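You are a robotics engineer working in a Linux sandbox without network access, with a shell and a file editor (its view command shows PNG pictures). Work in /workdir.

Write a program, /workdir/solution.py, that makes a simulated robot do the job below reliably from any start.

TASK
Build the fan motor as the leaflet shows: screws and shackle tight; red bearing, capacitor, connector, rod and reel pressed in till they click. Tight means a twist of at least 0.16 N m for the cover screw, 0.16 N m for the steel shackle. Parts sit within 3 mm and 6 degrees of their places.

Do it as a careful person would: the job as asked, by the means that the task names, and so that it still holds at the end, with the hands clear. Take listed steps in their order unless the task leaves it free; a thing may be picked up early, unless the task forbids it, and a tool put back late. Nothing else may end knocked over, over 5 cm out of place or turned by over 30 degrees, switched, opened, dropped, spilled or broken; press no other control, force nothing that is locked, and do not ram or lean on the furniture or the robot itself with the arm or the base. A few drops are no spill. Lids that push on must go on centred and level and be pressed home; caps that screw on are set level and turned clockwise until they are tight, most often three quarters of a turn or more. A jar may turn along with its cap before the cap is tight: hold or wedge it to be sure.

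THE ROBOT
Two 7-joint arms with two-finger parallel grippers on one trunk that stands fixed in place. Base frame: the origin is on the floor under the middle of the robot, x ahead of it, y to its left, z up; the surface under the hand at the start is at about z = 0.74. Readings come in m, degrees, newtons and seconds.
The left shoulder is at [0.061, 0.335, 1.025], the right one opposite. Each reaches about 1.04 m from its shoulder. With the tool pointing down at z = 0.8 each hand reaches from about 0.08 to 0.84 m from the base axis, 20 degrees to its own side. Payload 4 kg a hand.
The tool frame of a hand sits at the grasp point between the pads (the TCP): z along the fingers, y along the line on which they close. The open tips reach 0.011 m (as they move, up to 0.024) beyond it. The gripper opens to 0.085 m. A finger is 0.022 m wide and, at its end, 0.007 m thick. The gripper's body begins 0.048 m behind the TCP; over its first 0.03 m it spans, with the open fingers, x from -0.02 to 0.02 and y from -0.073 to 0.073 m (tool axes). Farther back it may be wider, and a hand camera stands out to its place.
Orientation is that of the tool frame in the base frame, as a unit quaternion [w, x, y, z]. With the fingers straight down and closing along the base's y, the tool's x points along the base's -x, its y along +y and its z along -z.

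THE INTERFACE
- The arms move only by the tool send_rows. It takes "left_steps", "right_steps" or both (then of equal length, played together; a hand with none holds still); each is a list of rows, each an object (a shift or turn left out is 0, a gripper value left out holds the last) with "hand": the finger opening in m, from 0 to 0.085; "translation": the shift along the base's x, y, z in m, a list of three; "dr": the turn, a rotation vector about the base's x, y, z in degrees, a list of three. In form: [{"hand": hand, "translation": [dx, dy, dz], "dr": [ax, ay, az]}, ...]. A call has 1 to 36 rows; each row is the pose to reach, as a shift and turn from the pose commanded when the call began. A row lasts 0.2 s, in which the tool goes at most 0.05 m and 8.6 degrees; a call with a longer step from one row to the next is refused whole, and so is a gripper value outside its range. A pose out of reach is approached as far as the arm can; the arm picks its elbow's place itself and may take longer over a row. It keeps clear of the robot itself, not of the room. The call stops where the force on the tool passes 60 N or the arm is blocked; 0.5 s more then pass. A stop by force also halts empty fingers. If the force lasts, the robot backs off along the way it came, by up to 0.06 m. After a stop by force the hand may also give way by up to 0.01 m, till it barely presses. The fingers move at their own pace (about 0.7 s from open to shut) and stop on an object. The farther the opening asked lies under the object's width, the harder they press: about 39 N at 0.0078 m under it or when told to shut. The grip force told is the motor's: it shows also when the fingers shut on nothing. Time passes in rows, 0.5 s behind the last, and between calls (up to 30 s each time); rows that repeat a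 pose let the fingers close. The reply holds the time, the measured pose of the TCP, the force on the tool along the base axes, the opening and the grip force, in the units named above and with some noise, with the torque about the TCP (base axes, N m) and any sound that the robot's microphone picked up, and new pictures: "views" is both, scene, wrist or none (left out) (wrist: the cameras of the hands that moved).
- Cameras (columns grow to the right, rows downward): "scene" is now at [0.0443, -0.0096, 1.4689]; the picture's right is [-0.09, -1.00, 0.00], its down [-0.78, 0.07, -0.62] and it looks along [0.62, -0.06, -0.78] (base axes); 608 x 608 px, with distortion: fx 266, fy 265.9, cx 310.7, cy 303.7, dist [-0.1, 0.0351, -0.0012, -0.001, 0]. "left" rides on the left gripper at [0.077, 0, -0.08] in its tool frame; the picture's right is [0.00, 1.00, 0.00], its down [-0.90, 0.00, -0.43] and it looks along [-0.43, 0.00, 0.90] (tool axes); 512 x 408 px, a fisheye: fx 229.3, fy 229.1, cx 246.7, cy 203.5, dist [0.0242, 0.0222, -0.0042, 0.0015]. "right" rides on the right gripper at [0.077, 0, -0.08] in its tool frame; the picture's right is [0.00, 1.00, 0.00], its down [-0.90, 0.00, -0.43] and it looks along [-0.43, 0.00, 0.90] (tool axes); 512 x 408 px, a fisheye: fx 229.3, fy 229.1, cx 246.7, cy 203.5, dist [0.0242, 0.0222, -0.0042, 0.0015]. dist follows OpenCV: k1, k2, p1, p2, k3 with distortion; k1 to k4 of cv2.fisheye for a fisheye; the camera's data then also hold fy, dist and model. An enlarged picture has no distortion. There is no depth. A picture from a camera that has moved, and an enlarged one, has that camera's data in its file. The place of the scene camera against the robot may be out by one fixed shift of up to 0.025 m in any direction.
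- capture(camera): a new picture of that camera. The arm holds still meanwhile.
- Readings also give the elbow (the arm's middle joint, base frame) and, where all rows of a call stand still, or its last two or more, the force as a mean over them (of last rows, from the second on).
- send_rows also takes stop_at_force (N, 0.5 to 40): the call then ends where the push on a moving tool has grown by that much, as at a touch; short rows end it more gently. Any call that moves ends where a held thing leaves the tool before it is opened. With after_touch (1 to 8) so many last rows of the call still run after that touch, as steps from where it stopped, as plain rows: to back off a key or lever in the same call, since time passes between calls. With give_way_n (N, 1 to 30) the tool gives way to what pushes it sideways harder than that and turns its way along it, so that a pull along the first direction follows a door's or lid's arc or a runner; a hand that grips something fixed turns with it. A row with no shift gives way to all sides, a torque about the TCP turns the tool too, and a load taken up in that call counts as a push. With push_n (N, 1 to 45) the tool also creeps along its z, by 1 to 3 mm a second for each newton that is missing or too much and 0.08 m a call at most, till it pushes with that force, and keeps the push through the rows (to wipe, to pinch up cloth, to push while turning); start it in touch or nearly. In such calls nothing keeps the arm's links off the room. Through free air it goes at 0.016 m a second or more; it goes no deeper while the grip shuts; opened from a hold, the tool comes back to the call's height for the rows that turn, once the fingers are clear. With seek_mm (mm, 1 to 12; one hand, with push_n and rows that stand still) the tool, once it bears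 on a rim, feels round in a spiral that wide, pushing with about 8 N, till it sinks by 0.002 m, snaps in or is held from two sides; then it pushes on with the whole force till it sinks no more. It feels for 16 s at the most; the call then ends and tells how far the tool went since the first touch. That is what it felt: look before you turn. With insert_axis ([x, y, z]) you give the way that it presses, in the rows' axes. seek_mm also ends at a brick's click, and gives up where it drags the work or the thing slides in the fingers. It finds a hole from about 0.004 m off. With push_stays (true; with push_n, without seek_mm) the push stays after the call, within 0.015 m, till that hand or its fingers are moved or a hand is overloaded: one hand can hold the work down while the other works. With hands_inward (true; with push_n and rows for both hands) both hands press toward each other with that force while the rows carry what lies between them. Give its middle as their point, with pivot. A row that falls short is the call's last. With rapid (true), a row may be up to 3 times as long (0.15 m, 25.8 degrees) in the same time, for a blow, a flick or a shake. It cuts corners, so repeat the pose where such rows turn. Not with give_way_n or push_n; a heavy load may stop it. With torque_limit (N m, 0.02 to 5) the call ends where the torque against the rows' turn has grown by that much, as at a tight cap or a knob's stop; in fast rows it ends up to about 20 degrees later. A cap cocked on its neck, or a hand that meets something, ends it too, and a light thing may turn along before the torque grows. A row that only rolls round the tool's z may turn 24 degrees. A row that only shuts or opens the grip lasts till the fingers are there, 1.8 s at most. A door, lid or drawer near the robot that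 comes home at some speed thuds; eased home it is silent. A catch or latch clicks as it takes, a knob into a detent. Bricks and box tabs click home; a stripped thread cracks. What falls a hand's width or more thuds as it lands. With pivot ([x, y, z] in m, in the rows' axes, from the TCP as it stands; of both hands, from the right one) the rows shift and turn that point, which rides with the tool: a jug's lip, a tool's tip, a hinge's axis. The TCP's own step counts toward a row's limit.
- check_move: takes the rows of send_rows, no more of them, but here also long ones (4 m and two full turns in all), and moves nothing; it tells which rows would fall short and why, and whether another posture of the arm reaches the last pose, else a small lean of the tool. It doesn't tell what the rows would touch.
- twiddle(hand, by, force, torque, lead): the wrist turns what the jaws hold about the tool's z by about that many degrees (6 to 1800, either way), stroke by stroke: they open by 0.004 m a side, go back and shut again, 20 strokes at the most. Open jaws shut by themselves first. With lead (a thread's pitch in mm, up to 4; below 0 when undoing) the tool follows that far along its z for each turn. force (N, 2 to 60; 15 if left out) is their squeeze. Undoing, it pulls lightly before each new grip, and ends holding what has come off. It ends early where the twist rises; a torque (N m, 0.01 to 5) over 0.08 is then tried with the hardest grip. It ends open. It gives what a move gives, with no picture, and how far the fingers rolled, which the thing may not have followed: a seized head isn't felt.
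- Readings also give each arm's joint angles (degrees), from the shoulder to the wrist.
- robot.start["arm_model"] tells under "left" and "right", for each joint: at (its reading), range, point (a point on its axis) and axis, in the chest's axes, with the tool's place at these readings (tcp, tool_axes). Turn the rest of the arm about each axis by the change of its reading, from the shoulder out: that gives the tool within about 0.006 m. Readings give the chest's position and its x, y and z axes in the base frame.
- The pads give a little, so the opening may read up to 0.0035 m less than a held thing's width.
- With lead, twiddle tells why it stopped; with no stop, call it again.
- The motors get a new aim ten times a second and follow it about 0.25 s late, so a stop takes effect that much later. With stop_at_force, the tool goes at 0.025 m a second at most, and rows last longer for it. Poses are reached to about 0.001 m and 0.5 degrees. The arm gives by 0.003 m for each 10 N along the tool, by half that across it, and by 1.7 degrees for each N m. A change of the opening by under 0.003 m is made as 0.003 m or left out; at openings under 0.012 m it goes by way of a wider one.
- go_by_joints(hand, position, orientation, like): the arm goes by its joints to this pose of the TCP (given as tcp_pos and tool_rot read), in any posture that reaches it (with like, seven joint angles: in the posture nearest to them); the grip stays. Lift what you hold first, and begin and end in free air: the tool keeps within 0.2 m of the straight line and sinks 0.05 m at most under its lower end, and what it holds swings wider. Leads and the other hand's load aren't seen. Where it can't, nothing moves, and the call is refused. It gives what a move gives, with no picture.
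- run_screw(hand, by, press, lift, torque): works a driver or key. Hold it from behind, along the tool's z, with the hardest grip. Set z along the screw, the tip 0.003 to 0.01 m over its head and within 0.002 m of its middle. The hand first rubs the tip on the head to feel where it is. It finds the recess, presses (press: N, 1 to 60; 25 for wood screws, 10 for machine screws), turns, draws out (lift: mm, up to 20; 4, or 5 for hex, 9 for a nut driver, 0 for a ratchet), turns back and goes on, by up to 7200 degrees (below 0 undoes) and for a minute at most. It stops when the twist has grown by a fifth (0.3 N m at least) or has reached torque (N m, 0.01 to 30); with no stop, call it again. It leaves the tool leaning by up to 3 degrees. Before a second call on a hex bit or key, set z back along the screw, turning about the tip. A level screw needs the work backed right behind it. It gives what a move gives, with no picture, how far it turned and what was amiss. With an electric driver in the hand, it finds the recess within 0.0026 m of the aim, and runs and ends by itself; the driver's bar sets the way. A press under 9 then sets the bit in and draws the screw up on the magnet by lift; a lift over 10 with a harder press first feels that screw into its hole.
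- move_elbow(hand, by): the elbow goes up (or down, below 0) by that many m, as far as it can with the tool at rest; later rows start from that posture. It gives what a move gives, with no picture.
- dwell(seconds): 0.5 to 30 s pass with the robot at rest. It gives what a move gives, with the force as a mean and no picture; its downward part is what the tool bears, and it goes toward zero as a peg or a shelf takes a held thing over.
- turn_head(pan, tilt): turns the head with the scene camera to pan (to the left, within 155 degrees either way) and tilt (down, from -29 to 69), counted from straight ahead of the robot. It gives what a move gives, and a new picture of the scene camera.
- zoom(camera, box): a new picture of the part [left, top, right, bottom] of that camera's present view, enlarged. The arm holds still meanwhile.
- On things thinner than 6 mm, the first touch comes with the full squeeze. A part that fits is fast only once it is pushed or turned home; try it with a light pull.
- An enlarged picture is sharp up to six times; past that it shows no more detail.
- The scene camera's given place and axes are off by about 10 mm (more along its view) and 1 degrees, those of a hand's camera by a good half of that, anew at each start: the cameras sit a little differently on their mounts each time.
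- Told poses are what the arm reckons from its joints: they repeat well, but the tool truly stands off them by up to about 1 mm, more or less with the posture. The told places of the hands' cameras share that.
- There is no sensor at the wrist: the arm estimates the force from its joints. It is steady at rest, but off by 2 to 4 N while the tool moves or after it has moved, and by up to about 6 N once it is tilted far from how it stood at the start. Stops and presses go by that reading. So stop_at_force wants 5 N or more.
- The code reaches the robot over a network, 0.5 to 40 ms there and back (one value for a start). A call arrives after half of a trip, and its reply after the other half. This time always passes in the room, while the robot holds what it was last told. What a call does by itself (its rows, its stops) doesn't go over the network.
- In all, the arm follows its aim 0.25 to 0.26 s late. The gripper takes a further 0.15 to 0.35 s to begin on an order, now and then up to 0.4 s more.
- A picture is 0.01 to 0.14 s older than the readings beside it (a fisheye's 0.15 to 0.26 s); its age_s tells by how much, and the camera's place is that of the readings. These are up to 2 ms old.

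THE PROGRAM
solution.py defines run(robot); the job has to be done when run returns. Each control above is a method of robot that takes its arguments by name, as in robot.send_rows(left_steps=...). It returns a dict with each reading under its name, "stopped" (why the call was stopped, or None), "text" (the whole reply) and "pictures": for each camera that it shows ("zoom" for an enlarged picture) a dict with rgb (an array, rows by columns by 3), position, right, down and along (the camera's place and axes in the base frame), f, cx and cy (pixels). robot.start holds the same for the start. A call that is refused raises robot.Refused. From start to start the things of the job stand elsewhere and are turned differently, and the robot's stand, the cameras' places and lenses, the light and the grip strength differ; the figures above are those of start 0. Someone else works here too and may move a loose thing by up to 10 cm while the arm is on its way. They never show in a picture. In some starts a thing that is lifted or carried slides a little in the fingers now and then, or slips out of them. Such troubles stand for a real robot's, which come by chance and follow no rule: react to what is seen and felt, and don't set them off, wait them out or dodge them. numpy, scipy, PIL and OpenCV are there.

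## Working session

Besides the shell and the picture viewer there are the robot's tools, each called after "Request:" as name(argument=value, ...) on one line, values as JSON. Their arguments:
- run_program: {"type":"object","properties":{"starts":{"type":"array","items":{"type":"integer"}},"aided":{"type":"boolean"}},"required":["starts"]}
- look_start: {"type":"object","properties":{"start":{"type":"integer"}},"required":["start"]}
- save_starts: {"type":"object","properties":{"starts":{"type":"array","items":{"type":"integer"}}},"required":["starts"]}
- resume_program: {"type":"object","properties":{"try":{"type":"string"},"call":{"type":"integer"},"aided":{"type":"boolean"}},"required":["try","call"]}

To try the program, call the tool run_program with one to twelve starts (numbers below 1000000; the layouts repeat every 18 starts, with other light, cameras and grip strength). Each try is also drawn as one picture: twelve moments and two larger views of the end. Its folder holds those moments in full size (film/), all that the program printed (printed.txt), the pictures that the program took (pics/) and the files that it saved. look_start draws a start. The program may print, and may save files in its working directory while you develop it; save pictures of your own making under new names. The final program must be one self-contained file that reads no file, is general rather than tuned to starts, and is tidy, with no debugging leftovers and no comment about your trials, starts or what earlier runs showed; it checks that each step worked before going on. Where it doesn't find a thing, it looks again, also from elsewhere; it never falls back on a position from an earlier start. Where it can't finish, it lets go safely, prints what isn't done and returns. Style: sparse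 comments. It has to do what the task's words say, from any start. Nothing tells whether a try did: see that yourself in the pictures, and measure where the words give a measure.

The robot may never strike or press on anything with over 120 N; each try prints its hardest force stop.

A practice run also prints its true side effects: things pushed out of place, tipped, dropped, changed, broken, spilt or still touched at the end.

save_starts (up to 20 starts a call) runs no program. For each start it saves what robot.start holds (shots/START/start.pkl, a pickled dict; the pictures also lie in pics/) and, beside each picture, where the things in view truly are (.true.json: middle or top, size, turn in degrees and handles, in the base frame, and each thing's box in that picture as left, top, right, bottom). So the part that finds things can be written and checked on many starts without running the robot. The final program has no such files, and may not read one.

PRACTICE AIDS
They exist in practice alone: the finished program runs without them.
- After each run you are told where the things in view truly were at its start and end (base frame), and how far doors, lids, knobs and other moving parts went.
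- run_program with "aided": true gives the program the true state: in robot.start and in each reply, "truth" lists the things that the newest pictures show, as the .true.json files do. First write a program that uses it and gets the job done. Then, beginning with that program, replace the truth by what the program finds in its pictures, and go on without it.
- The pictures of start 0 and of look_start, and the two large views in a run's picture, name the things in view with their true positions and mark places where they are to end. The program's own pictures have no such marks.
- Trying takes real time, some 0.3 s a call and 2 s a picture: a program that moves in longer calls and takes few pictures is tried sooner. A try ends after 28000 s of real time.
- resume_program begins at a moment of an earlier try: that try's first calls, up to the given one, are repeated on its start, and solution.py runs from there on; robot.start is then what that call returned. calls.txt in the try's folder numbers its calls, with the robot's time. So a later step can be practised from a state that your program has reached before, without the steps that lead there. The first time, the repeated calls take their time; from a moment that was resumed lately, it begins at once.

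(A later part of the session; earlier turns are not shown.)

```bash
cd /workdir && cat src/d_arm.py src/e_bench.py
```

```text
# ---------------------------------------------------------------- arms

class Trouble(Exception):
    """A step did not work."""


DOWN = np.diag([-1.0, 1.0, -1.0])
UPPER_ARM, FOREARM, WRIST_TO_TCP = 421.0, 314.0, 309.5
GIVE = 0.3  # millimetres a newton
Posture = namedtuple("Posture", "elbow wrist distance bend roll")


def tool_turn(yaw, pointing=-Z):
    return swing(-Z, pointing) @ turn(Z, yaw) @ DOWN


def tool_yaw(R):
    return bearing_of((swing(R[:, 2], -Z) @ R @ DOWN)[:, 0])


def between(start, goal, by, count):
    """Poses from start to goal, turning by that much about the vertical."""
    yaw = tool_yaw(start.R)
    return [Pose(start.p + share * (goal.p - start.p),
                 tool_turn(yaw + share * by, start.R[:, 2] + share * (goal.R[:, 2] - start.R[:, 2])))
            for share in np.linspace(0, 1, count + 1)]


def lens_matrix(lens):
    return np.array([[lens["f"], 0, lens["cx"]], [0, lens.get("fy", lens["f"]), lens["cy"]], [0, 0, 1]])


def window(lens, local, radius):
    """The box of a camera's picture that holds a ball, given in the camera's frame."""
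    middle, half = local[:2] / local[2], radius / local[2] * np.hypot(1, local[:2] / local[2])
    rim = np.c_[middle + half * np.array([(-1, 0), (0, -1), (1, 0), (0, 1)]), np.ones(4)]
    project = cv2.fisheye.projectPoints if lens.get("model") == "fisheye" else cv2.projectPoints
    pixels = project(rim[None], np.zeros(3), np.zeros(3), lens_matrix(lens), np.array(lens.get("dist", np.zeros(4)), float))[0]
    size = np.array(lens["rgb"].shape[1::-1])
    corners = np.clip(pixels.reshape(4, 2)[[0, 1, 2, 3], [0, 1, 0, 1]], 0, np.tile(size, 2))
    if local[2] < 10 or min(corners[2:] - corners[:2]) < 12:
        raise Trouble("the place is out of the camera's view")
    return [int(round(c)) for c in corners]


class Arm:
    def __init__(self, robot, side, readings):
        self.robot, self.side, self.readings = robot, side, readings
        self.sign = 1 if side == "left" else -1
        self.lens = robot.start["pictures"][side]
        self.lens_pose = self.pose.inv() @ View(self.lens).told
        self.mount, self.tint = Pose(), 0
        self.aim = self.pose
        self.clicks = 0
        self.load = None
        model = robot.start["arm_model"][side]
        self.shoulder = (np.array(model["point"][1]) + robot.start["chest position"]) * 1000
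        self.roll_sign = -np.sign(np.dot(model["axis"][6], model["tool_axes"][2]))
        self.room = 450
        self.park = Pose((330, 450 * self.sign, 1080), tool_turn(180 + 30 * self.sign))

    def read(self, name):
        return np.array(self.readings[f"{self.side}_{name}"], float)

    @property
    def pose(self):
        return Pose(self.read("tcp_pos") * 1000, Rotation.from_quat(np.roll(self.read("tool_rot"), -1)).as_matrix())

    @property
    def width(self):
        return float(self.read("gripper_width")) * 1000

    @property
    def roll(self):
        """The last joint's angle, counted like the tool's yaw."""
        return self.roll_sign * self.read("joint angles")[6]

    @property
    def parked(self):
        return norm(self.aim.p - self.park.p) < 20

    @property
    def camera(self):
        """The camera's pose in the tool's frame."""
        return self.lens_pose @ self.mount

    def call(self, name, **arguments):
        try:
            reply = getattr(self.robot, name)(**arguments)
        except self.robot.Refused as refusal:
            raise Trouble(f"{name} was refused: {refusal}")
        self.readings.update(reply)
        log_call(self, name, arguments, reply)  #dev
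        heard = [line for line in reply["text"].splitlines() if line.startswith("heard")]
        self.clicks += any("snap" in line or "click" in line for line in heard)
        return reply

    def posture(self, R, p):
        """The arm with its elbow up, for poses of the tool."""
        wrist = p - WRIST_TO_TCP * R[..., 2]
        distance = np.linalg.norm(wrist - self.shoulder, axis=-1, keepdims=True)
        along = (wrist - self.shoulder) / distance
        out = (UPPER_ARM ** 2 - FOREARM ** 2 + distance ** 2) / (2 * distance)
        up = np.sqrt(np.maximum(UPPER_ARM ** 2 - out ** 2, 0)) * unit(Z - along * along[..., 2:])
        elbow = self.shoulder + out * along + up
        x, y, z = np.moveaxis(np.einsum("...i,...ij->...j", unit(wrist - elbow), R), -1, 0)
        return Posture(elbow, wrist, distance[..., 0], np.degrees(np.arccos(np.clip(z, -1, 1))), np.degrees(np.arctan2(y, x)))

    def strain(self, R, p):
        """How awkward tool poses are for this arm; infinite if out of reach."""
        _, wrist, distance, bend, roll = self.posture(R, p)
        reached = (distance > 262) & (distance < 720) & (bend > 15) & (bend < 110) & (abs(roll) < 155)
        reached &= self.sign * wrist[..., 1] < self.room
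        return np.where(reached, (roll / 125) ** 4 + ((distance - 490) / 210) ** 6 + (bend / 105) ** 8, np.inf)

    def raise_elbow(self):
        """The elbow drifts sideways as the hand turns; on top it is clear of the room."""
        if norm(self.read("elbow") * 1000 - self.posture(self.pose.R, self.pose.p).elbow) > 55:
            self.call("move_elbow", hand=self.side, by=0.3)

    def route(self, goals, step=45, swivel=7.5, start=None):
        """Poses through the goals, turning the way round that the wrist allows."""
        poses, at = [], start or self.aim
        roll = self.posture(at.R, at.p).roll
        if start is None:
            roll = self.roll + wrap(roll - self.roll)
        for goal in goals:
            by = wrap(tool_yaw(goal.R) - tool_yaw(at.R))
            roll += wrap(np.diff([self.posture(q.R, q.p).roll for q in between(at, goal, by, 8)])).sum()
            if abs(roll) > 180 and abs(by) > 25 or abs(roll) > 215:
                by, roll = by + wrap(roll) - roll, wrap(roll)
            samples = between(at, goal, by, 12)
            turning = 12 * max(norm(rotvec(b.R @ a.R.T)) for a, b in zip(samples, samples[1:]))
            poses += between(at, goal, by, int(np.ceil(max(norm(goal.p - at.p) / step, turning / swivel, 1))))[1:]
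            at = goal
        return poses

    def rows(self, poses, width=None):
        hand = {} if width is None else {"hand": float(np.clip(width, 0, 85)) / 1000}
        return {self.side + "_steps": [{"translation": ((q.p - self.aim.p) / 1000).tolist(),
                                        "dr": rotvec(q.R @ self.aim.R.T).tolist(), **hand} for q in poses]}

    def reaches(self, goals):
        try:
            return "every row is in reach" in self.call("check_move", **self.rows(self.route(goals, 400, 50)))["text"]
        except Trouble:
            return False

    def send(self, poses, width=None, **options):
        reply = self.call("send_rows", **self.rows(poses, width), **options)
        astray = norm(self.pose.p - poses[-1].p) > 15 or norm(rotvec(self.pose.R @ poses[-1].R.T)) > 6
        self.aim = self.pose if reply["stopped"] or astray else poses[-1]
        if "push_n" in options:
            self.aim = self.pose - GIVE * max(self.read("wrist_force")[2], 0) * Z
        return reply

    def move(self, *goals, width=None, step=45):
        far = norm(goals[-1].p - self.aim.p) > 10
        for corners in (goals, goals[-1:]):
            poses = self.route(corners, step) + [goals[-1]]
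            drift = np.cumsum([angle(a.R[:, 2], b.R[:, 2]) / 27 + norm(rotvec(b.R @ a.R.T)) / 150 + 1 / 32
                               for a, b in zip([self.aim] + poses, poses)])
            for _, stage in itertools.groupby(zip(drift.astype(int), poses), key=lambda pair: pair[0]):
                stopped = self.send([pose for _, pose in stage], width)["stopped"]
                if stopped:
                    raise Trouble(f"the {self.side} arm stopped: {stopped}")
                if drift[-1] > 0.6:
                    self.raise_elbow()
            if not far or norm(self.pose.p - goals[-1].p) < 3:
                return
            log("    off", self.pose.p - goals[-1].p)  #dev
            self.aim = self.pose
        if norm(self.pose.p - goals[-1].p) > 8:
            raise Trouble(f"the {self.side} arm fell short")

    def feel(self, goal, force=7):
        """Moves slowly toward a pose till the hand touches something; returns the way that is left."""
        self.send((self.route([goal], 5) + [goal])[:36], stop_at_force=force)
        return norm(goal.p - self.pose.p)

    def settle(self, goal, lift=1.0):
        """Reaches a pose closely: a fading sway frees the joints from sticking."""
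        for _ in range(3):
            fading = [goal.turned(turn(Z, 0.4 * a), goal.p) + np.multiply((1, 1, lift), a)
                      for a in (1.6, -1.3, 1, -0.75, 0.5, -0.25, 0, 0)]
            self.send(self.route([goal], 20)[:-1] + fading)
            self.aim = self.pose
            if norm(self.pose.p - goal.p) < 0.35:
                break

    def grip(self, width):
        self.send([self.aim], width)

    def twist(self):
        """The torque about the vertical, as a mean of some readings."""
        return np.mean([self.call("dwell", seconds=0.5)[self.side + "_torque"][2] for _ in range(3)])

    def seeing(self, eye, R):
        """The tool's pose that puts the camera at a point."""
        return Pose(eye - R @ self.camera.p, R)

    def view(self, point, radius):
        local = (self.pose @ self.camera).inv()(point)
        reply = self.call("zoom", camera=self.side, box=window(self.lens, local, radius))
        return View(reply["pictures"]["zoom"], self.mount, self.pose(hand_triangles(self.width)), self.tint)
# ---------------------------------------------------------------- the bench

ROOM = (790, -680)  # how far to the left and to the right of the board's middle the walls may begin
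TIPS = [np.array([turn(turn(Z, a) @ X, by) for a in range(0, 360, 30)]) for by in (6, 2, 0.6)]


class Relief:
    """Heights on a grid of millimetres."""

    def __init__(self, corner, heights):
        self.corner, self.heights = corner, heights
        self.wider = {}

    @staticmethod
    def of(triangles):
        normals = unit(normals_of(triangles))
        order = np.argsort(triangles[..., 2].mean(1))
        order = order[normals[order, 2] > 0.02]
        triangles, normals = triangles[order], normals[order]
        corner = np.floor(triangles[..., :2].min((0, 1))).astype(int)
        cells = triangles[..., 1::-1] - corner[::-1]
        numbers = paint(cells, (cells.max((0, 1)) + 2).astype(int))
        x, y = np.indices(numbers.shape) + corner[:, None, None]
        a, b, c = (np.c_[-normals[:, :2], np.einsum("ij,ij->i", normals, triangles[:, 0])] / normals[:, 2:]).T
        heights = np.minimum(a[numbers] * x + b[numbers] * y + c[numbers], triangles[..., 2].max(1)[numbers])
        return Relief(corner, np.where(numbers < 0, 0, heights).astype(np.float32))

    def raised(self, patches):
        heights = self.heights.copy()
        for patch in patches:
            low = patch.corner - self.corner
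            high = low + patch.heights.shape
            if (low >= 0).all() and (high <= heights.shape).all():
                piece = heights[low[0]:high[0], low[1]:high[1]]
                np.maximum(piece, patch.heights, out=piece)
        return Relief(self.corner, heights)

    def widened(self, by):
        if by and by not in self.wider:
            last = (by - 1) % 3 + 1
            disc = (np.hypot(*np.mgrid[-last:last + 1, -last:last + 1]) <= last + 0.3).astype(np.uint8)
            self.wider[by] = Relief(self.corner, cv2.dilate(self.widened(by - last).heights, disc))
        return self.wider.get(by, self)

    def at(self, points):
        rows, columns = (np.clip((points[..., k] - float(self.corner[k] - 0.5)).astype(np.int32), 0, size - 1)
                         for k, size in enumerate(self.heights.shape))
        return self.heights.ravel()[rows * self.heights.shape[1] + columns]

    def gap(self, points):
        """How far each cloud of points could sink."""
        return (points[..., 2] - self.at(points)).min(-1)

    def is_level(self, place, radius):
        return np.ptp(self.at(place + np.mgrid[-1:1:15j, -1:1:15j, 0:1].reshape(3, -1).T * radius)) < 1

    def rest(self, shape, R, place):
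        """The pose into which a thing tips while its middle stays over a place."""
        points = shape.skin - shape.middle
        place = flat(place)
        gap = self.gap(points @ R.T + place)
        for tips in TIPS:
            for _ in range(8):
                gaps = self.gap(points @ (tips @ R).transpose(0, 2, 1) + place)
                if gaps.max() < gap + 0.01:
                    break
                R, gap = tips[gaps.argmax()] @ R, gaps.max()
        return Pose(place - gap * Z - R @ shape.middle, R)


class Bench:
    """What is known of the things on the table."""

    def __init__(self, board):
        self.places = {"board": board}
        self.patches = {}
        table = np.full((1300, 1700), board.p[2] - 12, np.float32)
        table[:, :850 + ROOM[1]] = table[:, 850 + ROOM[0]:] = 1600
        self.table = Relief(board.p[:2].astype(int) - (600, 850), table)
        self.backdrop = None

    @property
    def board(self):
        return self.places["board"]

    def find_backdrop(self, views):
        """Marks the leaflet and what lies beyond the table's front edge."""
        self.places["leaflet"] = refine(views, SHAPES["leaflet"], self.places["leaflet"], 16, (1e4, 1e4, 0, 0, 0, 1e4), rounds=9)
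        grid = self.board(np.mgrid[-165:-320:-1, -380:380:10, -12:-11].transpose(1, 2, 3, 0)[:, :, 0])
        wood = np.max([view.sample(view.mask("wood"), grid) for view in views], 0).mean(1)
        edge = -164 - np.flatnonzero(wood >= 0.5 * wood.max())[-1]
        floor = box(edge - 400, edge, -800, 800, -13, -12)
        tent = moved(prism([(-280, 0), (4, 0), (-135, 275)], -216, 216), Pose(R=turn(Z, 180) @ turn(X, 90)))
        self.backdrop = [split(self.board(floor.triangles), 4), split(self.places["leaflet"](tent.triangles), 3)]

    def triangles(self, *without):
        """All that may hide a thing. The board is taken a little low, so that it hides nothing that lies on it."""
        return [(pose - 1.5 * Z * (name == "board"))(SHAPES[name].triangles)
                for name, pose in self.places.items() if name not in without]

    def relief(self, *without):
        for name, pose in self.places.items():
            if self.patches.get(name, (None,))[0] is not pose:
                self.patches[name] = pose, Relief.of((pose - 8 * X * (name == "leaflet"))(SHAPES[name].triangles))
        return self.table.raised(self.patches[name][1] for name in self.places if name not in without)
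```

```bash
cd /workdir && cat src/j_job.py
```

```text
# ---------------------------------------------------------------- the job

# Seats are poses on the host. Entries are heights over the seat at which a part meets a narrow fit; it may be let
# go as high as drop, and a part that clicks in stands as high as proud before that.
Step = namedtuple("Step", "name host seats entries drop proud", defaults=(0, 0))
SCREW_TRAVEL, SHACKLE_TRAVEL = 5, 5
LOWER_STEPS = [
    Step("red bearing", "base", [Pose(4 * Z)], (5,), drop=3.2, proud=3),
    Step("ring", "base", [Pose(22 * Z)], (7,), drop=5),
    Step("stator", "base", [Pose(5.5 * Z)], (16, 8.5)),
    Step("spacer", "stator", [Pose(34.4 * Z)], (60,)),
    Step("blue bearing", "stator", [Pose(42.4 * Z)], (52,)),
    Step("cover", "base", [Pose(29 * Z)], (10, 1)),
    *(Step(name, "cover", EARS, (7,), drop=0.5) for name in SCREWS),
]
UPPER_STEPS = [
    Step("bracket", "stator", [Pose(53.5 * Z)], (41,)),
    *(Step(name, "bracket", [Pose((0, POCKETS[name], 9.3))], (4,), proud=2) for name in ("connector", "capacitor")),
    Step("rod", "stator", [Pose(73 * Z)], (21.5,), proud=5),
    Step("canopy", "rod", [Pose(-14.5 * Z)], (97,), drop=26),
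    Step("shackle", "rod", [Pose(125.5 * Z)], (13,), proud=SHACKLE_TRAVEL),
    Step("reel", "shackle", [Pose((-18, 0, 39.5), ON_SIDE)], (28,), proud=3),
]
STEPS = {step.name: step for step in LOWER_STEPS + UPPER_STEPS}
TIGHT = 0.26


def misfit(name, pose, seat):
    """How far a part is from a seat, in shares of what may pass."""
    middle = SHAPES[name].middle
    tilt = min(angle(pose.R[:, 2], way * seat.R[:, 2]) for way in ((1, -1) if name == "reel" else (1,)))
    count = len(SYMMETRIES[name])
    spin = abs(wrap(pose.yaw - seat.yaw, 360 / count)) if count < 24 and name != "shackle" else 0
    limits = {"cover": (2.5, 1.5, 0.8), "ring": (2.5, 1.8, 5), **dict.fromkeys(SCREWS, (2.2, 10, 5))}.get(name, (2.8, 5, 5))
    return max(np.divide((norm(pose(middle) - seat(middle)), tilt, spin), limits))


class Job(Hands):
    def __init__(self, robot):
        super().__init__(robot)
        self.home, self.presses = set(), Counter()
        self.untight, self.driver_rest = list(SCREWS), None

    def seats(self, step):
        seats = [self.places[step.host] @ seat for seat in step.seats]
        return [seat for seat in seats if step.name not in SCREWS
                or all(norm(seat.p - self.places[name].p) > 20 for name in SCREWS if name in self.mounted)]

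    def attempt(self, what, action, tries):
        """Repeats an action till it reports that it is done, emptying the hands after each mishap."""
        for _ in range(tries):
            checkpoint(self, what)  #dev
            try:
                if action():
                    return
            except Trouble as trouble:
                print(f"{what}: {trouble}")
                log("TROUBLE", what, trouble)  #dev
                self.clear_hands()
        raise Trouble(f"{what} did not succeed")

    def clear_hands(self):
        for arm in sorted(self.arms, key=lambda arm: arm.load is not None):
            for _ in range(2):
                with contextlib.suppress(Trouble):
                    self.recover(arm)
                    if self.other(arm).load:
                        self.park(arm)
                    break

    def mount(self, step):
        """Takes a part one move nearer to its seat; True once it is seen to sit there."""
        name = step.name
        self.locate(name, self.seats(step))
        arm = self.arm_for(self.places[name](SHAPES[name].middle))
        if name == "cover" and norm(self.places[name].p - self.seats(step)[0].p) < 10:
            self.measure_motor(arm)
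        home = name in self.home or not step.proud
        pose = self.places[name] - (0 if home else step.proud / 2) * Z
        seat = min(self.seats(step), key=lambda seat: misfit(name, pose, seat))
        log("misfit", name, misfit(name, pose, seat), pose.p - seat.p, pose.tilt, pose.yaw - seat.yaw, home)  #dev
        in_place = misfit(name, pose, seat) <= 1
        if in_place and home:
            self.places[name] = Pose(seat.p, turn(Z, pose.yaw)) if name in ("cover", "bracket", "shackle") else seat
            self.mounted.append(name)
            return True
        self.home.discard(name)
        clicks = self.clicks()
        if not in_place or name == "shackle":
            plan = Planner(self.arms, self.bench, name, self.seats(step), step.drop, arm).plan(self.make_ready, step.entries[0])
            log("plan", name, plan.arm.side, plan.final, plan.width, plan.grasp.p, (plan.start @ plan.grasp).R[:, 2], (plan.target @ plan.grasp).R[:, 2], plan.target.p)  #dev
            arm = plan.arm
            self.pick(plan)
            if not in_place:
                self.lift(arm)
                if not plan.final:
                    self.put_down(arm, plan.target)
                    return False
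                clicks = self.clicks()
                seat = self.insert(arm, step, self.places[step.host].inv() @ plan.target)
            if name == "shackle":
                self.screw_on_shackle(arm)
                self.home.add(name)
                return False
            self.release(arm, seat)
        if step.proud and self.clicks() == clicks:
            self.press(arm, name, seat)
            self.presses[name] += 1
        if self.clicks() > clicks or self.presses[name] > 2:
            self.home.add(name)
        return False

    def clicks(self):
        return sum(arm.clicks for arm in self.arms)

    def insert(self, arm, step, on_host):
        """Lowers the load into a seat on its host, and returns that seat."""
        shape = SHAPES[step.name]
        large = shape.radius > 55 and step.name != "rod"
        for _ in range(3):
            seat, ground = self.places[step.host] @ on_host, self.bench.relief()
            tool = seat @ arm.load.pose.inv()
            aside = -0.9 * shape.high[1] * large * flat(tool.R[:, 0])
            over = 18 + max(step.entries[0], *(-ground.widened(6).gap(seat(shape.skin) + shift) for shift in (aside, 0)))
            self.travel(arm, tool + aside + over * Z)
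            self.measure_motor(arm)
            if step.host != "base" or not large:
                middle = (self.places[step.host] @ on_host)(shape.middle)
                if step.name in SCREWS:
                    self.measure(arm, "cover", middle - 3 * Z, 14)
                else:
                    self.measure(arm, step.host, np.r_[middle[:2], self.bench.relief().widened(6).at(middle)], 32)
            self.gauge(arm)
            seat = self.places[step.host] @ on_host
            if self.lower(arm, step, seat @ arm.load.pose.inv(), over):
                return seat
            arm.move(arm.aim.at_height(tool.p[2] + over), step=15)
        raise Trouble(f"the {step.name} does not go into its place")

    def lower(self, arm, step, tool, over):
        hand_down = -clearance(self.bench.relief(), tool.R, tool.p, arm.load.width, 0.5)[0]
        if hand_down > step.drop + 1.5:
            raise Trouble(f"the fingers are in the way of the {step.name}")
        end, enough = max(hand_down - 0.5, -3), max(hand_down * (step.drop > 1), step.proud, 0) + 1.8
        arm.move(tool + over * Z, tool + (step.entries[0] + 6) * Z, step=15)
        for entry, below in zip(step.entries, step.entries[1:] + (None,)):
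            arm.settle(tool + (entry + 3) * Z)
            log("  settled", arm.pose.p - tool.p, rotvec(arm.pose.R @ tool.R.T), *told(self, step.name, arm.pose @ arm.load.pose, step.host))  #dev
            height, limit = (end, enough) if below is None else (below + 3, below + 4.5)
            for force, seek in ((7, 0), (11, 0), (0, 3), (11, 0), (0, 2), (11, 0)):
                if force:
                    arm.feel(arm.aim.at_height(tool.p[2] + height), force)
                else:
                    reply = arm.send([arm.aim] * 4, push_n=12, seek_mm=seek, insert_axis=[0, 0, -1])
                    log("  seek", reply["text"].split("\n")[0], reply["stopped"])  #dev
                log("  lowered", force, arm.pose.p - tool.p, height, limit, arm.read("wrist_force"))  #dev
                if not self.holds(arm):
                    raise Trouble(f"the {step.name} has left the fingers")
                if arm.pose.p[2] - tool.p[2] < limit:
                    break
            else:
                return False
        if step.proud and hand_down < -1 and step.name != "shackle":
            arm.send([arm.aim] * 10, push_n=24)
            log("  pushed", arm.pose.p - tool.p, arm.read("wrist_force"), arm.clicks)  #dev
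            arm.move(arm.aim + 2 * Z)
        return True

    def press(self, arm, name, seat):
        """Presses a part home with the shut fingers."""
        top = np.r_[seat(SHAPES[name].middle)[:2], seat(SHAPES[name].corners)[:, 2].max()]
        ground, clicks = self.bench.relief(name), self.clicks()
        tools = [Pose(top + finger_tip(0) * Z, tool_turn(tool_yaw(arm.aim.R) + a)) for a in spread(*range(15, 181, 15))]
        tool = next((q for q in tools if clearance(ground, q.R, q.p, 0, 0, slack=2)[0] > 2 and arm.reaches([q])), None)
        if tool is None:
            raise Trouble(f"the fingers cannot press the {name}")
        self.travel(arm, tool + 14 * Z, 0)
        arm.settle(tool + 9 * Z)
        arm.feel(tool - 3 * Z)
        log("  on top", arm.pose.p - tool.p)  #dev
        for force in (25, 42):
            arm.send([arm.aim] * 10, push_n=force)
            log("  pressed", arm.pose.p - tool.p, arm.read("wrist_force"), self.clicks() - clicks)  #dev
            if self.clicks() > clicks:
                break
        arm.move(tool + 45 * Z, step=20)
        arm.grip(50)

    # ------------------------------------------------------------ the shackle

    def hold_rod(self, arm):
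        """Takes the rod from the side, below the other hand, so that it cannot turn."""
        rod = self.places["rod"]
        turns = [tool_turn(-arm.sign * a, turn(Z, -arm.sign * a) @ unit((1, 0, -dip))) for a in range(30, 121, 15) for dip in (0.2, 0.35)]
        tools = sorted((Pose(rod(93 * Z) - 10 * R[:, 2], R) for R in turns), key=lambda q: arm.strain(q.R, q.p) - q.R[2, 2])
        for tool in tools:
            back = tool.R[:, 2]
            if arm.reaches([Pose(tool.p - 170 * back, arm.park.R).at_height(1060), tool - 170 * back, tool]):
                break
        else:
            raise Trouble("the other hand does not reach the rod")
        arm.move(Pose(tool.p - 170 * back, arm.park.R).at_height(1060), tool - 170 * back, tool - 70 * back, width=50)
        view = self.sight(arm, "rod", rod(100 * Z), 40)
        tool += refine([view], SHAPES["rod"], rod, 4, (1e3, 1e3, 1e3, 0.1, 0.1, 1e3)).p - rod.p
        arm.move(tool, step=20)
        arm.settle(tool)
        arm.grip(0)
        log("  rod held", arm.width, arm.read("wrist_force"), back, arm.read("joint angles"))  #dev

    def turn_till_tight(self, arm, axis, rest):
        """Turns on in small steps till the torque shows that a thread is tight."""
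        for _ in range(7):
            twist = arm.twist() - rest
            log("    twist", twist, arm.read("wrist_force"), arm.roll, arm.pose.p)  #dev
            if twist > TIGHT:
                return True
            arm.send([arm.aim.turned(turn(Z, -7), axis)] * 2)
        return False

    def wind_shackle(self, arm):
        """Turns the shackle clockwise, taking a new grip after each half turn, till it is tight."""
        start = arm.pose @ arm.load.pose
        axis, width = start.p, arm.load.width
        for _ in range(14):
            rest, by = arm.twist(), np.clip(arm.roll + 125, 8, 270)
            rows = [arm.aim.turned(turn(Z, -a), axis) - (0.8 + 1.75 * a / 360) * Z for a in np.linspace(0, by, int(by / 8) + 2)]
            stopped = arm.send(rows + rows[-1:], torque_limit=0.22)["stopped"]
            log("  stroke", by, (arm.pose @ arm.load.pose).p - start.p, stopped, arm.read("wrist_force"), rest, arm.roll, *told(self, "shackle", arm.pose @ arm.load.pose))  #dev
            if stopped and self.turn_till_tight(arm, axis, rest):
                arm.send([arm.aim.turned(turn(Z, 1), axis)])
                return
            arm.move(arm.aim + 0.8 * Z)
            if arm.roll < -60:
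                held = arm.pose
                arm.grip(56)
                arm.send([held.turned(turn(Z, a), axis) for a in np.linspace(7.5, 180, 24)])
                arm.grip(0)
                if not width - 3.6 < arm.width < width + 3:
                    raise Trouble("the shackle has left the stud")
        raise Trouble("the shackle does not get tight")

    def screw_on_shackle(self, arm):
        holder = self.other(arm)
        try:
            self.hold_rod(holder)
            self.wind_shackle(arm)
        finally:
            if not holder.parked:
                holder.grip(50)
                holder.move(holder.aim - 170 * holder.aim.R[:, 2])
                holder.move(Pose(holder.aim.p, holder.park.R).at_height(1060), holder.park)
            self.release(arm)

    # ------------------------------------------------------------ the screws

    def hand_over(self, giver, toward, grasp=None):
        """Passes the screwdriver to the other hand, which takes it with this grasp or else from behind."""
        taker, shape, axis = self.other(giver), SHAPES["driver"], unit((0, toward, 1))
        R = tool_turn(90 * toward, axis * (1, 1, -1)) @ GRASPS["driver"].R[0].T
        planned = Pose(self.bench.board((-40, -170 * toward, 230)) - 124 * axis, R)
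        grasp = grasp or Pose(180 * Z, R.T @ tool_turn(180, -axis))
        self.travel(giver, planned @ giver.load.pose.inv())
        driver, R = giver.pose @ giver.load.pose, R @ grasp.R
        tool = planned @ grasp + driver(grasp.p[2] * Z) - planned(grasp.p[2] * Z)
        for back, reach in ((130, 0), (55, 5), (15, 2)):
            taker.move(tool - back * R[:, 2], width=56)
            if not reach:
                continue
            view = taker.view(driver(140 * Z), 60).around(driver(140 * Z), 120, [giver.pose(hand_triangles(giver.width))])
            found = refine([view], shape, driver, reach, (0.3, 0.3, 1e3, 0.1, 0.1, 3), driver.R, 9)
            log("  handover", found(grasp.p) - driver(grasp.p), support([view], shape, found))  #dev
            keep("handover", view, [("driver", found)], before=driver)  #dev
            tool += found(grasp.p[2] * Z) - driver(grasp.p[2] * Z)
            driver = found
        taker.settle(tool)
        taker.grip(0)
        log("  taken", taker.width, taker.read("wrist_force"), giver.read("wrist_force"))  #dev
        if not 22 < taker.width < 36 or not self.holds(giver):
            raise Trouble("the other hand missed the screwdriver")
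        giver.grip(56)
        held = taker.pose.inv() @ driver
        giver.load, taker.load = None, Load("driver", taker.width, held, held)
        giver.move(giver.aim - 110 * giver.aim.R[:, 2])
        giver.move(Pose(giver.aim.p, tool_turn(tool_yaw(giver.aim.R))) + 60 * giver.sign * Y, giver.park)
        return taker

    def aim_driver(self, arm, name):
        """Measures the screw's head and the driver's tip from just above it; returns the middle of the head."""
        shape = SHAPES["driver"]
        head = self.places[name](SHAPES[name].high[2] * Z)
        R = tool_turn(bearing_of(head - arm.shoulder) + 180)
        self.travel(arm, Pose(head + 22 * Z - R @ arm.load.pose.p, R))
        if not self.holds(arm):
            raise Trouble("the screwdriver has left the fingers")
        driver = arm.pose @ arm.load.pose
        views = [arm.view(driver(80 * Z), 70), arm.view(driver(8 * Z), 28)]
        fits = [refine(views, shape, driver - slid * Z, 4, (0.02, 0.02, 1e3, 0.3, 0.3, 0.3), driver.R, 8) for slid in (0, 6, 12)]
        found = max(fits, key=lambda pose: support(views, shape, pose))
        arm.load = arm.load._replace(pose=arm.pose.inv() @ found, pictured=arm.pose.inv() @ found)
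        log("  tip", arm.load.pose.p, found.tilt, support(views, shape, found))  #dev
        [keep("tip", v, [("driver", found)], before=driver) for v in views]  #dev
        self.measure_motor(arm)
        self.measure(arm, name, self.places[name](14 * Z), 20)
        return self.places[name](SHAPES[name].high[2] * Z)

    def drive(self, arm, name):
        """Turns a screw in, stroke by stroke; False if the bit needs setting in anew."""
        head = self.aim_driver(arm, name)
        tip = arm.load.pose.p
        first = tool_yaw(arm.pose.R) + 136 - arm.roll

        def at(turned, z):
            R = tool_turn(first - turned)
            return Pose(np.r_[head[:2], z] - R @ tip, R)

        arm.move(at(0, head[2] + 8))
        arm.settle(at(0, head[2] + 3))
        arm.feel(at(0, head[2] - 5), 5)
        depths = [arm.pose(tip)[2]]
        log("  on head", arm.pose(tip) - head, arm.roll, arm.read("wrist_force"))  #dev
        arm.move(arm.aim + 4 * Z)
        arm.settle(at(0, depths[0] + 3), lift=0.5)
        rest, tight = arm.twist(), False
        while len(depths) < 5 or depths[-1] < depths[-4] - 0.8:
            z = min(depths) - 4.5
            arm.send([at(0, z + above) for above in (4, 2, 0, 0)])
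            stopped = arm.send([at(22.7 * k, z - 0.05 * k) for k in range(1, 13)], torque_limit=0.2)["stopped"]
            depths.append(arm.pose(tip)[2])
            log("  stroke", arm.pose(tip) - head, arm.read("wrist_force"), arm.read("torque")[2] - rest, arm.roll, stopped and stopped[:60], *told(self, name, self.places[name]))  #dev
            if stopped:
                tight = self.holds(arm) and self.turn_till_tight(arm, head, rest)
                arm.send([arm.aim.turned(turn(Z, 6), head)])
                break
            above = depths[-1] + 5.5
            arm.send([at(272.4, above - 3)] + [at(22.7 * k, above) for k in range(12, -1, -1)])
        arm.move(arm.aim + 25 * Z, step=15)
        cover = self.places["cover"]
        lowest = cover.p[2] + EARS[0].p[2] - SCREW_TRAVEL
        self.places[name] = self.places[name].at_height(max(lowest, self.places[name].p[2] - depths[0] + depths[-1] + 1))
        log("  driven", tight, depths[-1] - cover.p[2])  #dev
        return tight and depths[-1] < lowest + SHAPES[name].high[2]

    def tighten_screws(self):
        self.locate("driver")
        self.driver_rest = self.driver_rest or levelled("driver", self.places["driver"])
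        plan = Planner(self.arms, self.bench, "driver", [self.driver_rest], 0, self.arms[1]).plan(self.make_ready, 0)
        self.pick(plan)
        self.lift(plan.arm)
        if self.untight:
            arm = self.hand_over(plan.arm, -plan.arm.sign)
            for name in list(self.untight):
                if any(self.drive(arm, name) for _ in range(4)):
                    self.untight.remove(name)
            self.hand_over(arm, -plan.arm.sign, plan.grasp)
        self.put_down(plan.arm, plan.target)
        return not self.untight

    def build(self):
        self.begin()
        for step in LOWER_STEPS:
            self.attempt(f"fitting the {step.name}", lambda: self.mount(step), 14)
        self.attempt("tightening the screws", self.tighten_screws, 3)
        for step in UPPER_STEPS:
            self.attempt(f"fitting the {step.name}", lambda: self.mount(step), 14)


def run(robot):
    job = Job(robot)
    try:
        job.build()
        print("The fan motor is built.")
    except Trouble as trouble:
        missing = [name for name in STEPS if name not in job.mounted]
        print(f"Giving up: {trouble}. Not fitted: {', '.join(missing)}. Not tight: {', '.join(job.untight) or 'nothing'}.")
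    if job.bench:
        job.clear_hands()
        for arm in job.arms:
            with contextlib.suppress(Trouble):
                job.park(arm)
```

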